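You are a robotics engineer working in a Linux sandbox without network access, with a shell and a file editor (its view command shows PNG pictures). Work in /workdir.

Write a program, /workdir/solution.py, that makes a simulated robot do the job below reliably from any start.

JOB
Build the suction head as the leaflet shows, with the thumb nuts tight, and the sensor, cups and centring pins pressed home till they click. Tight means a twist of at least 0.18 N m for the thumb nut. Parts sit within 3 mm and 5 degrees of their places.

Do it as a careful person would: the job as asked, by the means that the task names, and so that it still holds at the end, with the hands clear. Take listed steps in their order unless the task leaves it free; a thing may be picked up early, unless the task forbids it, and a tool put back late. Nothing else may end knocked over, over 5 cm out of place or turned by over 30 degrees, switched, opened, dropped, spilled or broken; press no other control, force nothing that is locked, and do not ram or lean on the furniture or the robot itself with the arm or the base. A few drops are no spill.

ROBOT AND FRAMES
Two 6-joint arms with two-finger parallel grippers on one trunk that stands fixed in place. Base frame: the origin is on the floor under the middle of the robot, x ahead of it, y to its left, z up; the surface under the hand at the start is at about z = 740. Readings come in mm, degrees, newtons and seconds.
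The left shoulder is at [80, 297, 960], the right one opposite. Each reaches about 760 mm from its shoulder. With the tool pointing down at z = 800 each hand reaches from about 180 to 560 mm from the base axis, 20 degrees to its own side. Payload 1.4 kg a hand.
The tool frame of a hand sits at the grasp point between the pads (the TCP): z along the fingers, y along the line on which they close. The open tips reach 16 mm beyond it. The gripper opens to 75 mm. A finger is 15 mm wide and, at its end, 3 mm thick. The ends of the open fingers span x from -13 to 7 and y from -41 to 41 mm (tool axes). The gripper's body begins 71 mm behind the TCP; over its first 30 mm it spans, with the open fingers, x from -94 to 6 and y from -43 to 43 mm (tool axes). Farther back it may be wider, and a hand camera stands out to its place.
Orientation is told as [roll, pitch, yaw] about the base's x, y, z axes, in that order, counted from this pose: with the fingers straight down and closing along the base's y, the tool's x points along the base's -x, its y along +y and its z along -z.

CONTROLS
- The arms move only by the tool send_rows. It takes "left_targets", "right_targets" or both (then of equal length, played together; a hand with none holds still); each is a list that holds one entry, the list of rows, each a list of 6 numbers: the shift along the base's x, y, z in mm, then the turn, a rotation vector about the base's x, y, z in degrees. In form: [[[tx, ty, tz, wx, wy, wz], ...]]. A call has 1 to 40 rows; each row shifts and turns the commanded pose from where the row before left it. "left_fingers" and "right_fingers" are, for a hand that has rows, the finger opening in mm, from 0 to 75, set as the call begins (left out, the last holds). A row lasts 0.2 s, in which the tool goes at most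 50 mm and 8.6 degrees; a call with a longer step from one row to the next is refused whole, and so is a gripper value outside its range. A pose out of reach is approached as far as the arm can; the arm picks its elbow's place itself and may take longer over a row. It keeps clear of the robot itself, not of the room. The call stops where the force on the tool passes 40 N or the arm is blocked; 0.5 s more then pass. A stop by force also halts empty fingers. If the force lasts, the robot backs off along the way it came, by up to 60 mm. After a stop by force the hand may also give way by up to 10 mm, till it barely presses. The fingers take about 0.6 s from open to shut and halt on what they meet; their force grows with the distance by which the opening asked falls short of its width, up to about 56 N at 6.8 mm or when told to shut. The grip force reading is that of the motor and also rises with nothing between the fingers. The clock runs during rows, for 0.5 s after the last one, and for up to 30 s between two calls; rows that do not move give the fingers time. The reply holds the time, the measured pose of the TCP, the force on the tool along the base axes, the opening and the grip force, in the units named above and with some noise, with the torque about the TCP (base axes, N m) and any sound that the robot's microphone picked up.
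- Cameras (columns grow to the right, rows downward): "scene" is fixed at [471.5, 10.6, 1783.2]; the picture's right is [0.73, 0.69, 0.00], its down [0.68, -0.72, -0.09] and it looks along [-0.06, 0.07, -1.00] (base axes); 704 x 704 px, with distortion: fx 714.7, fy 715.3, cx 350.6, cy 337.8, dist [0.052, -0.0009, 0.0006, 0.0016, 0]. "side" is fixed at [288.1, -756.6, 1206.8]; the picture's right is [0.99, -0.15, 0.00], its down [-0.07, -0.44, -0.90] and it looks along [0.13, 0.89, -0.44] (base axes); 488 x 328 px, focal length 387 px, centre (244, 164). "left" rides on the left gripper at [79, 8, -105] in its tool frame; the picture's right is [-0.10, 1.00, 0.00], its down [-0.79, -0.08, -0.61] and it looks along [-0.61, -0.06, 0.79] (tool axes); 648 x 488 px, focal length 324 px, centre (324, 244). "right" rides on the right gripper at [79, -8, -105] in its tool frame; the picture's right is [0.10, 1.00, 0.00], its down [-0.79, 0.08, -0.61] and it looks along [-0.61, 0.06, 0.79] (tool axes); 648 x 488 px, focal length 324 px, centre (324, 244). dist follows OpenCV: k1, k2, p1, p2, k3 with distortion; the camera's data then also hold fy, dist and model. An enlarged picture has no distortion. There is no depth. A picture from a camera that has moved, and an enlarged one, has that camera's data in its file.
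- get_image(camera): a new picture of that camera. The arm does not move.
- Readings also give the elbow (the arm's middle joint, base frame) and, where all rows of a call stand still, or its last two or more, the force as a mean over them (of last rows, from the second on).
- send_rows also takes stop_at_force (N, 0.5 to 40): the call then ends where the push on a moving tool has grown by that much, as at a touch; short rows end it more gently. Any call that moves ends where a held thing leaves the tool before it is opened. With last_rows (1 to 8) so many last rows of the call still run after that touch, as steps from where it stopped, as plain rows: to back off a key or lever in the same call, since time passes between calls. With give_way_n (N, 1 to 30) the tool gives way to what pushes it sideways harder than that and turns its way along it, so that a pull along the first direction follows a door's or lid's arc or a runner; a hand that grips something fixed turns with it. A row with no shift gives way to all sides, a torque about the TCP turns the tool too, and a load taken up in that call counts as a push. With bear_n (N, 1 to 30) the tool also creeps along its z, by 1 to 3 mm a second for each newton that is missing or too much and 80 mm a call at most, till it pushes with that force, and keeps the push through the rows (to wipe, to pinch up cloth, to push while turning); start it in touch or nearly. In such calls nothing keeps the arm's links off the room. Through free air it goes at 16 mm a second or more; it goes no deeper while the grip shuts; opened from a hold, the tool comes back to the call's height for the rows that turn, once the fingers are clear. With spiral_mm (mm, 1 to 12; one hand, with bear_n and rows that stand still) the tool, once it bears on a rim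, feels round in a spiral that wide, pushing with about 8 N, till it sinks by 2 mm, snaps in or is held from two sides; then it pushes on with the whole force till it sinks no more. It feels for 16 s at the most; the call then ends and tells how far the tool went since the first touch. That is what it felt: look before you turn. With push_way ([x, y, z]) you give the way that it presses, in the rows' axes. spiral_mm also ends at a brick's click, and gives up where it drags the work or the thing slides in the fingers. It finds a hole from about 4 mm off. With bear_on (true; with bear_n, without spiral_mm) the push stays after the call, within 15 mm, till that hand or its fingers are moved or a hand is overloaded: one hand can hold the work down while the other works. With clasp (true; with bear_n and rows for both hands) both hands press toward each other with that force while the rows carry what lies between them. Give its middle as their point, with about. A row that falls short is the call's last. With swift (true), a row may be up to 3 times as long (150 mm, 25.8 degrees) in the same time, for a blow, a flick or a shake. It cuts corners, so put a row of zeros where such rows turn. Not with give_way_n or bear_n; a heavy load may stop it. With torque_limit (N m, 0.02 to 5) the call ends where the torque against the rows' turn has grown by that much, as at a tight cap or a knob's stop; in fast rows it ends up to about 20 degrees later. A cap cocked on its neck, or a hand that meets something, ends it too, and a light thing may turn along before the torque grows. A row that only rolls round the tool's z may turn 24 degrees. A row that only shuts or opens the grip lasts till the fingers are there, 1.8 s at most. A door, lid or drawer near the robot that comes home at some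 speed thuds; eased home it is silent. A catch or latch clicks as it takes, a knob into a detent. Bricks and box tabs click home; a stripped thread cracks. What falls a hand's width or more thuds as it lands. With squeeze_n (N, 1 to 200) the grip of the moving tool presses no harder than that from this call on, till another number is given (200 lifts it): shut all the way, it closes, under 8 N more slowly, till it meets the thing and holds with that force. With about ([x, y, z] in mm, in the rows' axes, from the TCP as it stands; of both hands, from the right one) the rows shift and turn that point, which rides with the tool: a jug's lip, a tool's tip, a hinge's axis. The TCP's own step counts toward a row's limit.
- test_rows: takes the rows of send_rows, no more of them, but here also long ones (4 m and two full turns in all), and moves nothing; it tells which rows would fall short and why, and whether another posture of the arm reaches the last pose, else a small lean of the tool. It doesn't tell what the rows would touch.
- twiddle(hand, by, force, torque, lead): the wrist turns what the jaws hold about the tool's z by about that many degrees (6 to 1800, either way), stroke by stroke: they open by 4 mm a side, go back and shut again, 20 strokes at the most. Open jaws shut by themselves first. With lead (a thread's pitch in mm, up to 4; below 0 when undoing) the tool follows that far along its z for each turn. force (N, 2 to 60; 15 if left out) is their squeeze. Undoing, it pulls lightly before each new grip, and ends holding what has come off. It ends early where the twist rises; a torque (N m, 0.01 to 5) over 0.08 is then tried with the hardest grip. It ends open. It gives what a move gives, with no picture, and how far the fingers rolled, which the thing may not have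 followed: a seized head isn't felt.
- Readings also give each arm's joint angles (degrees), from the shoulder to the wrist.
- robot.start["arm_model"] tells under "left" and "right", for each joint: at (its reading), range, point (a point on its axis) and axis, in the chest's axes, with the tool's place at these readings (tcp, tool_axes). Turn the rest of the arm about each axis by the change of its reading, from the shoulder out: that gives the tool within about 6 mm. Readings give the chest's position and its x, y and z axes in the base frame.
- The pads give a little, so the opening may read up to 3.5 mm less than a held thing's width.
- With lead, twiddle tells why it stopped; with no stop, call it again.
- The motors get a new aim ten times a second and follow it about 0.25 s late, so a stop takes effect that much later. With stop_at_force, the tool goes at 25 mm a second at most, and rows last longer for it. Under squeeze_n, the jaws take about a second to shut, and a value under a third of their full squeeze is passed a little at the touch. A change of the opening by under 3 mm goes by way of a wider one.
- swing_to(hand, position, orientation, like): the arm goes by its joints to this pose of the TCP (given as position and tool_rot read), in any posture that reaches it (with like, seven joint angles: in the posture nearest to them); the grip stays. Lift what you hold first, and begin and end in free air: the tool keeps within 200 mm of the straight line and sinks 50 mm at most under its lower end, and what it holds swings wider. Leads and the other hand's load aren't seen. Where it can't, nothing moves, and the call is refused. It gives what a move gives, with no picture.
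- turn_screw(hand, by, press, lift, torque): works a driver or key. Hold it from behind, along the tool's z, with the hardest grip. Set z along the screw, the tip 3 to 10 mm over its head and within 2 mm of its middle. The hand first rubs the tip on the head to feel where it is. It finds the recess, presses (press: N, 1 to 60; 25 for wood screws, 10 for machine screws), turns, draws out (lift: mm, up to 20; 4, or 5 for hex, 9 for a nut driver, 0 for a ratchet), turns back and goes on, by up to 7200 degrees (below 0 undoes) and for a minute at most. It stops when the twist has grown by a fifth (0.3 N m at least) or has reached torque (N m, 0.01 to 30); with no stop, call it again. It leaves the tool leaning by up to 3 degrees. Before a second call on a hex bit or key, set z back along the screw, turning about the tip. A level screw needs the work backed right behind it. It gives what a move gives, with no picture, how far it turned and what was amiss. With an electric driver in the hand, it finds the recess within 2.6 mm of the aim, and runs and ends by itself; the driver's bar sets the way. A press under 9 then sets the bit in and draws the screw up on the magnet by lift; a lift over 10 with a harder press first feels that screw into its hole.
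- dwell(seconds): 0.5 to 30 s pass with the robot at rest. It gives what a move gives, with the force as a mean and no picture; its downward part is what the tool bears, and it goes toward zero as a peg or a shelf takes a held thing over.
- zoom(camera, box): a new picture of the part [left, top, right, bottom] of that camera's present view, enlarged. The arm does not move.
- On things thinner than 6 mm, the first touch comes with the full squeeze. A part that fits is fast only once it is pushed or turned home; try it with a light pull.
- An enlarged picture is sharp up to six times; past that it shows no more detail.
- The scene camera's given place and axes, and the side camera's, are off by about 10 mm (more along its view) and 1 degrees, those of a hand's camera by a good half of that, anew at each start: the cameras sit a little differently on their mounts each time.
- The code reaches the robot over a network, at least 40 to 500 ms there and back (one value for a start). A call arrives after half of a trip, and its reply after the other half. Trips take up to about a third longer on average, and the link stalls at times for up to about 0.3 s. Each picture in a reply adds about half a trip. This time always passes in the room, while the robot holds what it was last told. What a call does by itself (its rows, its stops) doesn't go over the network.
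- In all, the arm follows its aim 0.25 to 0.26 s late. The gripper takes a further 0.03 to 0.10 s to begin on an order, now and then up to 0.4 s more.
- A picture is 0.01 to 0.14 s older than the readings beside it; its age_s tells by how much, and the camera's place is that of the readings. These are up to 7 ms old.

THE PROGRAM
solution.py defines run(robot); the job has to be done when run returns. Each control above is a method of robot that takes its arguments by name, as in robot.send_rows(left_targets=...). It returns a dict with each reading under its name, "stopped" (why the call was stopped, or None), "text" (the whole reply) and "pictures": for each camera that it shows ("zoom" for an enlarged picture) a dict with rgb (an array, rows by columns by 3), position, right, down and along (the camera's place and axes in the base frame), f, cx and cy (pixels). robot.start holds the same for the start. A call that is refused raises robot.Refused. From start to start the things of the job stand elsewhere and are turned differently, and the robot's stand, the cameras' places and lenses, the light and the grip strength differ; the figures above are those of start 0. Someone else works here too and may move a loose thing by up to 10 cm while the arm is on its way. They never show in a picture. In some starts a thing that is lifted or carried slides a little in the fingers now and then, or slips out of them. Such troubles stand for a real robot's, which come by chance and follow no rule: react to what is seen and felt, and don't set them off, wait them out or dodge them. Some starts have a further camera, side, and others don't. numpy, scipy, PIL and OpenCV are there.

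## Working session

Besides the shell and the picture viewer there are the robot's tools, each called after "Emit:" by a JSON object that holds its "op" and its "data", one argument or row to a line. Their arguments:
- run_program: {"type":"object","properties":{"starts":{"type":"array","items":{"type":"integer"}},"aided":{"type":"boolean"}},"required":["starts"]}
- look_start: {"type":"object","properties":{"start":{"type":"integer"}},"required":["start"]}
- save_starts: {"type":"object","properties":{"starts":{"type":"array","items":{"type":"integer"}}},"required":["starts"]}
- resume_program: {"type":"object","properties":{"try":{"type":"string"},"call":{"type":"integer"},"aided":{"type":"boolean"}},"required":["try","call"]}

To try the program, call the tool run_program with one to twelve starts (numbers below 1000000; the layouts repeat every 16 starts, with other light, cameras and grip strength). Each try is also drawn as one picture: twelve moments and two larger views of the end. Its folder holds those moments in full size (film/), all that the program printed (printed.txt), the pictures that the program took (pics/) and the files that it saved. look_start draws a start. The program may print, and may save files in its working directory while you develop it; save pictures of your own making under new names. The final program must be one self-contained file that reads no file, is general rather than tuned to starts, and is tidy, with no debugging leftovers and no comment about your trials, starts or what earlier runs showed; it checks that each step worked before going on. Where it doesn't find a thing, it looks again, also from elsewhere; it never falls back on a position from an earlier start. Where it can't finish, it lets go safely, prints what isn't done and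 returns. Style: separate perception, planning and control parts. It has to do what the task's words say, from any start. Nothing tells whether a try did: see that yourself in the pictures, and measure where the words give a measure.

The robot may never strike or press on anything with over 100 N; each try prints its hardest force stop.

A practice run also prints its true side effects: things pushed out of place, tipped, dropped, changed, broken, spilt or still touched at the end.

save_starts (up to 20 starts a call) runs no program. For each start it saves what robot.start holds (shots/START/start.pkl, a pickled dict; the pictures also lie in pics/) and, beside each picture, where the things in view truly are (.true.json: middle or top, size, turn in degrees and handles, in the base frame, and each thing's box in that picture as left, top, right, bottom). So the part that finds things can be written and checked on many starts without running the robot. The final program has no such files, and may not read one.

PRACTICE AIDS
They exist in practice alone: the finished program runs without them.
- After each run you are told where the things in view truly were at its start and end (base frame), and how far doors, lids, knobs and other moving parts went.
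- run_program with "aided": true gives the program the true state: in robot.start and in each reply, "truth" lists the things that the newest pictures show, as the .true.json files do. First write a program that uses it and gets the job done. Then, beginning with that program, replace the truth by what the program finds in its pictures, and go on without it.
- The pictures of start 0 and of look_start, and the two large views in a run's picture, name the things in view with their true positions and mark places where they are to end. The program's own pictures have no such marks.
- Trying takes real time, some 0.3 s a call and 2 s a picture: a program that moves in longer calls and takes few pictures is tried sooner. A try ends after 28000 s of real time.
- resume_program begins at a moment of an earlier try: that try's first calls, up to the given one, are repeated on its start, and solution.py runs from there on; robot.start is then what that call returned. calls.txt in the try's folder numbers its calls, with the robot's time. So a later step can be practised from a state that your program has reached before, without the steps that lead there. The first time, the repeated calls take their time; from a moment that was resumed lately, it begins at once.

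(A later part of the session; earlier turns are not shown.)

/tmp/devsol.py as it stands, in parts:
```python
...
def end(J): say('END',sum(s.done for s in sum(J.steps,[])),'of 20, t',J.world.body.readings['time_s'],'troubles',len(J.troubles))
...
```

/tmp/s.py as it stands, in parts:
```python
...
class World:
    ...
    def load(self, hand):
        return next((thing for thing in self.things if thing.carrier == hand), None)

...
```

Emit:
{"op": "run_program", "data": {
  "starts": [187,172,173,174]
}}

```text
start 187: the program ran to its end; ended at 2820 s after 1407 calls; force stops 0; side effects: none; picture: runs/029_start187/film.png
truly, at the start (base frame, mm): suction head frame middle [522.0, 46.0, 785.0], turned -90.0 degrees; vacuum block middle [416.0, -311.0, 766.0], turned 173.0 degrees; spacer sleeve middle [596.0, 365.0, 748.0], turned -14.0 degrees; spacer sleeve middle [343.0, 322.0, 762.0], turned 143.0 degrees; spacer sleeve middle [457.0, 335.0, 774.0], turned -4.0 degrees; spacer sleeve middle [647.0, 366.0, 762.0], turned 129.0 degrees; cup rail middle [372.0, 30.0, 756.0], turned -92.0 degrees; cup rail middle [659.0, 26.0, 756.0], turned -103.0 degrees; tray sensor middle [595.0, -260.0, 793.0], turned 90.0 degrees; thumb nut middle [498.0, 178.0, 755.0], turned -161.0 degrees; thumb nut middle [319.0, 273.0, 748.0], turned 118.0 degrees; thumb nut middle [448.0, 178.0, 755.0], turned -85.0 degrees; thumb nut middle [670.0, 290.0, 748.0], turned -129.0 degrees; suction cup middle [467.0, -186.0, 766.0], turned -136.0 degrees; suction cup middle [557.0, -281.0, 766.0], turned 17.0 degrees; suction cup middle [675.0, -118.0, 754.0], turned -97.0 degrees
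truly, at the end (base frame, mm): suction head frame middle [521.0, 46.0, 785.0], turned -91.0 degrees; vacuum block middle [521.0, 74.0, 774.0], turned -91.0 degrees; spacer sleeve middle [575.0, -54.0, 776.0], turned -136.0 degrees; spacer sleeve middle [468.0, 147.0, 776.0], turned 119.0 degrees; spacer sleeve middle [577.0, 146.0, 776.0], turned -11.0 degrees; spacer sleeve middle [464.0, -53.0, 776.0], turned 71.0 degrees; cup rail middle [577.0, 47.0, 815.0], turned -91.0 degrees; cup rail middle [466.0, 47.0, 815.0], turned 89.0 degrees; tray sensor middle [521.0, 8.0, 795.0], turned 127.0 degrees; thumb nut middle [465.0, -53.0, 823.0], turned -129.0 degrees; thumb nut middle [577.0, 146.0, 823.0], turned -173.0 degrees; thumb nut middle [575.0, -54.0, 823.0], turned 170.0 degrees; thumb nut middle [467.0, 147.0, 823.0], turned -44.0 degrees; suction cup middle [466.0, 47.0, 837.0], turned -117.0 degrees; suction cup middle [467.0, 102.0, 837.0], turned 66.0 degrees; suction cup middle [576.0, -8.0, 837.0], turned -70.0 degrees
Mounted: vacuum block and sensor, with gaps of 0.0, 0.3 mm.
Mounted: spacer sleeve, with gaps of 0.7, 0.3, 0.5, 0.5 mm.
Trouble: the cup rail has swung in the fingers
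Mounted: cup rail, with gaps of 0.7, 0.4 mm.
A thumb nut resists a twist of 0.48 N m.
A thumb nut resists a twist of 0.41 N m.
Trouble: the thumb nut does not go onto its seat
Trouble: the thumb nut does not go onto its seat
A thumb nut resists a twist of 0.46 N m.
A thumb nut resists a twist of 0.49 N m.
Mounted: thumb nut, with gaps of 0.3, 0.5, 0.1, 0.8 mm.
Mounted: suction cup, with gaps of -0.1, -0.1, -0.2, -0.1, -0.2, -0.3 mm.
Mounted: centring pin, with gaps of -0.6, -0.0 mm.
The suction head is built.

start 172: the program ran to its end; ended at 2307 s after 1026 calls; force stops 0; side effects: none; picture: runs/029_start172/film.png
truly, at the start (base frame, mm): suction head frame middle [399.0, 61.0, 785.0], turned -78.0 degrees; vacuum block middle [527.0, -276.0, 766.0], turned -65.0 degrees; spacer sleeve middle [342.0, 223.0, 762.0], turned -14.0 degrees; spacer sleeve middle [570.0, 288.0, 762.0], turned 88.0 degrees; spacer sleeve middle [410.0, 236.0, 748.0], turned 0.0 degrees; spacer sleeve middle [215.0, 180.0, 762.0], turned 150.0 degrees; cup rail middle [267.0, 107.0, 756.0], turned 93.0 degrees; cup rail middle [530.0, 75.0, 756.0], turned -90.0 degrees; tray sensor middle [495.0, -210.0, 793.0], turned 90.0 degrees; thumb nut middle [610.0, 325.0, 748.0], turned 73.0 degrees; thumb nut middle [582.0, 154.0, 748.0], turned 70.0 degrees; thumb nut middle [582.0, 417.0, 748.0], turned 50.0 degrees; thumb nut middle [527.0, 420.0, 748.0], turned 139.0 degrees; suction cup middle [227.0, -94.0, 754.0], turned 17.0 degrees; suction cup middle [582.0, -247.0, 754.0], turned 171.0 degrees; suction cup middle [402.0, -283.0, 754.0], turned -42.0 degrees
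truly, at the end (base frame, mm): suction head frame middle [397.0, 62.0, 785.0], turned -78.0 degrees; vacuum block middle [392.0, 90.0, 774.0], turned 101.0 degrees; spacer sleeve middle [364.0, -47.0, 776.0], turned -42.0 degrees; spacer sleeve middle [472.0, -25.0, 776.0], turned 48.0 degrees; spacer sleeve middle [431.0, 171.0, 776.0], turned 53.0 degrees; spacer sleeve middle [324.0, 150.0, 776.0], turned 98.0 degrees; cup rail middle [344.0, 51.0, 815.0], turned 102.0 degrees; cup rail middle [451.0, 74.0, 815.0], turned -79.0 degrees; tray sensor middle [405.0, 25.0, 795.0], turned 126.0 degrees; thumb nut middle [472.0, -25.0, 823.0], turned 66.0 degrees; thumb nut middle [364.0, -47.0, 823.0], turned 117.0 degrees; thumb nut middle [323.0, 149.0, 823.0], turned -49.0 degrees; thumb nut middle [431.0, 171.0, 823.0], turned 99.0 degrees; suction cup middle [356.0, -3.0, 837.0], turned -88.0 degrees; suction cup middle [451.0, 74.0, 837.0], turned -153.0 degrees; suction cup middle [344.0, 51.0, 837.0], turned -1.0 degrees
Mounted: vacuum block and sensor, with gaps of 0.6, 0.9 mm.
Mounted: spacer sleeve, with gaps of 0.3, 0.0, 0.8, 0.7 mm.
Mounted: cup rail, with gaps of 1.4, 0.1 mm.
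A thumb nut resists a twist of 0.48 N m.
A thumb nut resists a twist of 0.46 N m.
A thumb nut resists a twist of 0.42 N m.
A thumb nut resists a twist of 0.40 N m.
Mounted: thumb nut, with gaps of 0.2, -0.2, 0.1, -1.0 mm.
Mounted: suction cup, with gaps of -0.8, -0.3, -0.3, -0.4, -0.2, 0.1 mm.
Mounted: centring pin, with gaps of -0.5, -0.8 mm.
The suction head is built.

start 173: the program ran to its end; ended at 2214 s after 1129 calls; force stops 0; side effects: none; picture: runs/029_start173/film.png
truly, at the start (base frame, mm): suction head frame middle [484.0, 74.0, 785.0], turned -90.0 degrees; vacuum block middle [614.0, -268.0, 767.0], turned 54.0 degrees; spacer sleeve middle [312.0, 273.0, 762.0], turned -147.0 degrees; spacer sleeve middle [669.0, -7.0, 762.0], turned -78.0 degrees; spacer sleeve middle [359.0, 432.0, 762.0], turned -19.0 degrees; spacer sleeve middle [681.0, 383.0, 762.0], turned -24.0 degrees; cup rail middle [358.0, 112.0, 756.0], turned -88.0 degrees; cup rail middle [610.0, 71.0, 756.0], turned -85.0 degrees; tray sensor middle [595.0, -210.0, 793.0], turned 90.0 degrees; thumb nut middle [648.0, 220.0, 748.0], turned 177.0 degrees; thumb nut middle [331.0, 385.0, 748.0], turned 65.0 degrees; thumb nut middle [487.0, 225.0, 748.0], turned 155.0 degrees; thumb nut middle [318.0, 341.0, 748.0], turned -90.0 degrees; suction cup middle [402.0, -132.0, 766.0], turned 117.0 degrees; suction cup middle [579.0, -171.0, 766.0], turned -14.0 degrees; suction cup middle [479.0, -135.0, 766.0], turned -156.0 degrees
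truly, at the end (base frame, mm): suction head frame middle [487.0, 78.0, 785.0], turned -95.0 degrees; vacuum block middle [490.0, 105.0, 774.0], turned 85.0 degrees; spacer sleeve middle [532.0, -27.0, 776.0], turned 163.0 degrees; spacer sleeve middle [552.0, 172.0, 776.0], turned -60.0 degrees; spacer sleeve middle [442.0, 182.0, 776.0], turned -105.0 degrees; spacer sleeve middle [423.0, -17.0, 776.0], turned -35.0 degrees; cup rail middle [433.0, 83.0, 815.0], turned -96.0 degrees; cup rail middle [542.0, 72.0, 815.0], turned -96.0 degrees; tray sensor middle [484.0, 40.0, 795.0], turned 112.0 degrees; thumb nut middle [532.0, -27.0, 823.0], turned 158.0 degrees; thumb nut middle [551.0, 172.0, 823.0], turned 65.0 degrees; thumb nut middle [423.0, -16.0, 823.0], turned -143.0 degrees; thumb nut middle [442.0, 183.0, 823.0], turned -66.0 degrees; suction cup middle [548.0, 127.0, 837.0], turned 153.0 degrees; suction cup middle [433.0, 83.0, 837.0], turned 65.0 degrees; suction cup middle [542.0, 72.0, 837.0], turned -146.0 degrees
Mounted: vacuum block and sensor, with gaps of 0.1, 0.4 mm.
Mounted: spacer sleeve, with gaps of 0.6, 0.5, 0.5, 0.5 mm.
Mounted: cup rail, with gaps of 0.6, 0.6 mm.
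A thumb nut resists a twist of 0.43 N m.
A thumb nut resists a twist of 0.53 N m.
Trouble: the thumb nut is not where it was
A thumb nut resists a twist of 0.44 N m.
A thumb nut resists a twist of 0.47 N m.
Mounted: thumb nut, with gaps of 0.4, 0.9, 1.3, 1.0 mm.
Mounted: suction cup, with gaps of -0.1, -0.1, 0.1, -0.2, -0.2, -0.3 mm.
Mounted: centring pin, with gaps of -0.6, 0.1 mm.
The suction head is built.

start 174: the program ran to its end; ended at 2347 s after 1128 calls; force stops 0; side effects: none; picture: runs/029_start174/film.png
truly, at the start (base frame, mm): suction head frame middle [477.0, 125.0, 785.0], turned -88.0 degrees; vacuum block middle [538.0, -246.0, 768.0], turned -82.0 degrees; spacer sleeve middle [641.0, 272.0, 762.0], turned -109.0 degrees; spacer sleeve middle [348.0, 388.0, 774.0], turned -172.0 degrees; spacer sleeve middle [531.0, 457.0, 762.0], turned 177.0 degrees; spacer sleeve middle [341.0, 478.0, 762.0], turned 74.0 degrees; cup rail middle [320.0, 159.0, 756.0], turned -74.0 degrees; cup rail middle [607.0, 79.0, 756.0], turned -89.0 degrees; tray sensor middle [587.0, -195.0, 793.0], turned 95.0 degrees; thumb nut middle [443.0, 279.0, 748.0], turned -100.0 degrees; thumb nut middle [323.0, 304.0, 752.0], turned -172.0 degrees; thumb nut middle [592.0, 282.0, 748.0], turned 95.0 degrees; thumb nut middle [415.0, 461.0, 752.0], turned -178.0 degrees; suction cup middle [461.0, -277.0, 752.0], turned 102.0 degrees; suction cup middle [404.0, -38.0, 754.0], turned -40.0 degrees; suction cup middle [656.0, -188.0, 754.0], turned 41.0 degrees
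truly, at the end (base frame, mm): suction head frame middle [476.0, 126.0, 785.0], turned -89.0 degrees; vacuum block middle [476.0, 155.0, 774.0], turned -89.0 degrees; spacer sleeve middle [532.0, 27.0, 776.0], turned -136.0 degrees; spacer sleeve middle [422.0, 26.0, 776.0], turned 117.0 degrees; spacer sleeve middle [530.0, 227.0, 776.0], turned 169.0 degrees; spacer sleeve middle [420.0, 225.0, 776.0], turned -19.0 degrees; cup rail middle [420.0, 126.0, 815.0], turned -90.0 degrees; cup rail middle [531.0, 128.0, 815.0], turned -89.0 degrees; tray sensor middle [476.0, 88.0, 795.0], turned 117.0 degrees; thumb nut middle [422.0, 26.0, 823.0], turned -83.0 degrees; thumb nut middle [532.0, 27.0, 823.0], turned -65.0 degrees; thumb nut middle [529.0, 227.0, 823.0], turned -175.0 degrees; thumb nut middle [419.0, 226.0, 823.0], turned -111.0 degrees; suction cup middle [421.0, 71.0, 837.0], turned -47.0 degrees; suction cup middle [420.0, 181.0, 837.0], turned 51.0 degrees; suction cup middle [531.0, 128.0, 837.0], turned 42.0 degrees
Mounted: vacuum block and sensor, with gaps of 0.4, 0.5 mm.
Mounted: spacer sleeve, with gaps of 0.6, 0.6, 0.4, 0.8 mm.
Mounted: cup rail, with gaps of 0.1, 0.7 mm.
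Trouble: the part has left the fingers
A thumb nut resists a twist of 0.43 N m.
A thumb nut resists a twist of 0.44 N m.
A thumb nut resists a twist of 0.42 N m.
A thumb nut resists a twist of 0.43 N m.
Mounted: thumb nut, with gaps of 0.3, -0.1, -0.4, 0.8 mm.
Mounted: suction cup, with gaps of -0.3, -0.2, 0.0, -0.1, -0.3, -0.1 mm.
Mounted: centring pin, with gaps of -0.4, -0.6 mm.
The suction head is built.
```

```bash
cd /workdir && cmp solution.py runs/029_start174/solution.py && echo "solution.py = tested file" && python3 - <<'E'
import glob,cv2,numpy as np
tiles=[]
for d in ['027_start%d'%s for s in range(166,171)]+['029_start%d'%s for s in (187,172,173,174)]:
    fs=sorted(glob.glob('runs/%s/pics/*_zoom.png'%d),key=lambda f:int(f.split('/')[-1].split('_')[0]))[-9:]
    def red(f):
        i=cv2.imread(f).astype(int); return ((i[...,2]>i[...,1]+60)&(i[...,2]>i[...,0]+60)).sum()
    im=cv2.resize(cv2.imread(max(fs,key=red)),(480,480)); cv2.putText(im,d[-3:],(5,25),0,0.9,(0,255,255),2); tiles.append(im)
cv2.imwrite('/tmp/end.png',np.vstack([np.hstack(tiles[k:k+3]) for k in (0,3,6)]))
E
```

```text
solution.py = tested file
```

View /tmp/end.png

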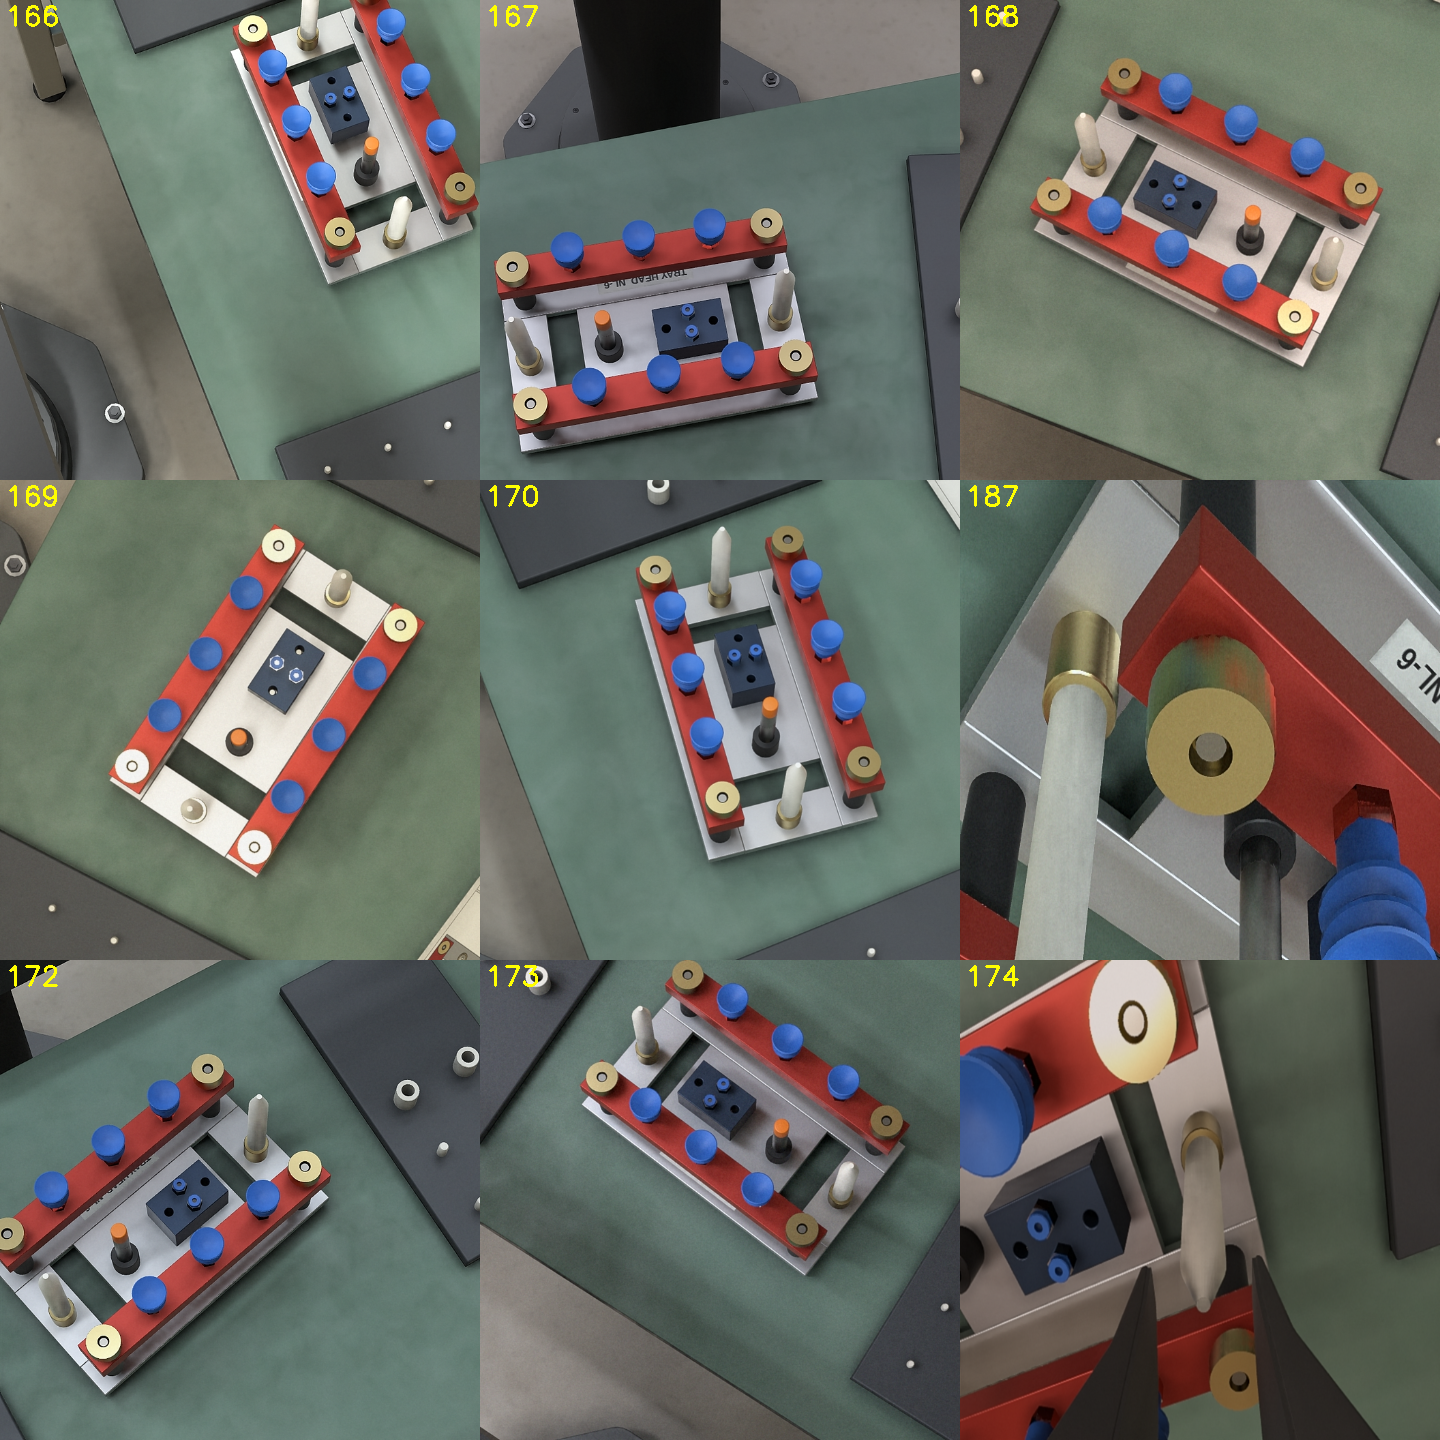

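```bash
cd /workdir && python3 - <<'E'
import glob,cv2,json,numpy as np
rows=[]
for d in ['029_start187','029_start174']:
    fs=sorted(glob.glob('runs/%s/pics/*_zoom.png'%d),key=lambda f:int(f.split('/')[-1].split('_')[0]))[-20:]
    fs=[f for f in fs if json.load(open(f[:-3]+'json'))['position'][2]>1400][-9:]
    def red(f):
        i=cv2.imread(f).astype(int); return ((i[...,2]>i[...,1]+60)&(i[...,2]>i[...,0]+60)).sum()
    t=[cv2.resize(cv2.imread(f),(480,480)) for f in sorted(fs,key=red)[:-3:-1]]
    cv2.putText(t[0],d[-3:],(5,25),0,0.9,(0,255,255),2); rows.append(np.hstack(t))
cv2.imwrite('/tmp/end2.png',np.vstack(rows))
E
```

```text
(no output)
```

View /tmp/end2.png

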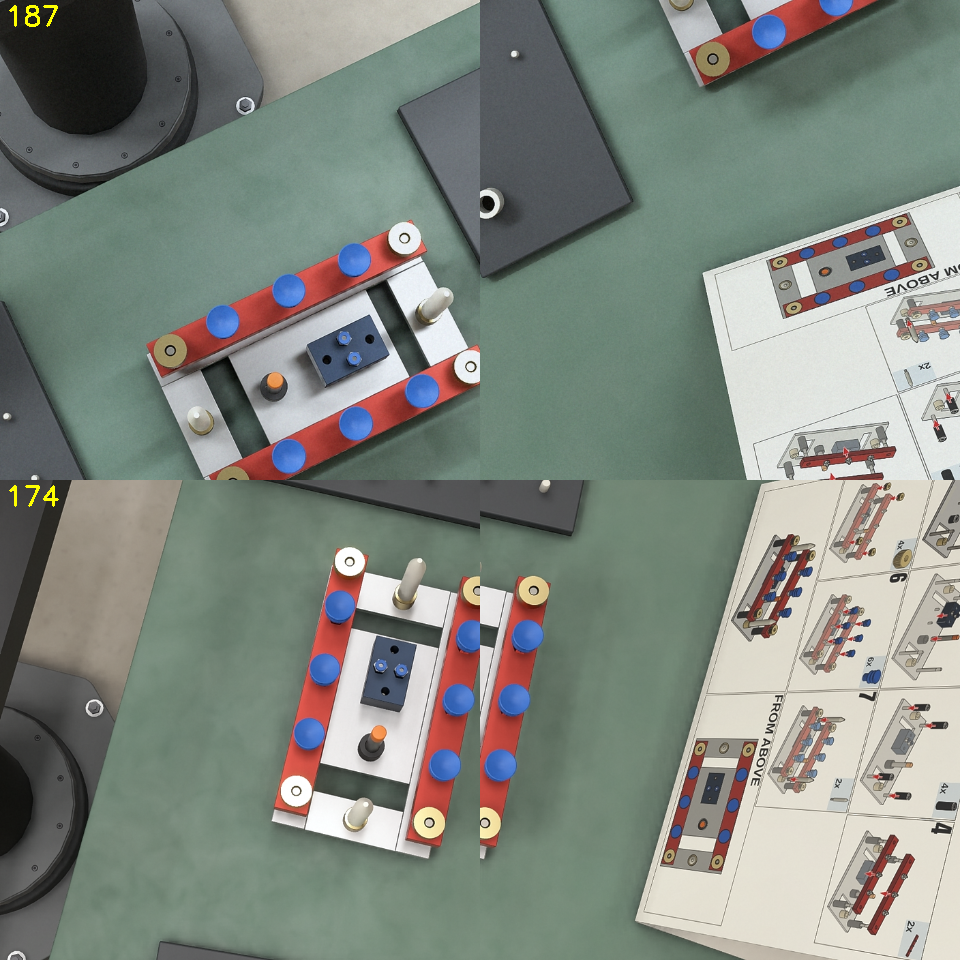

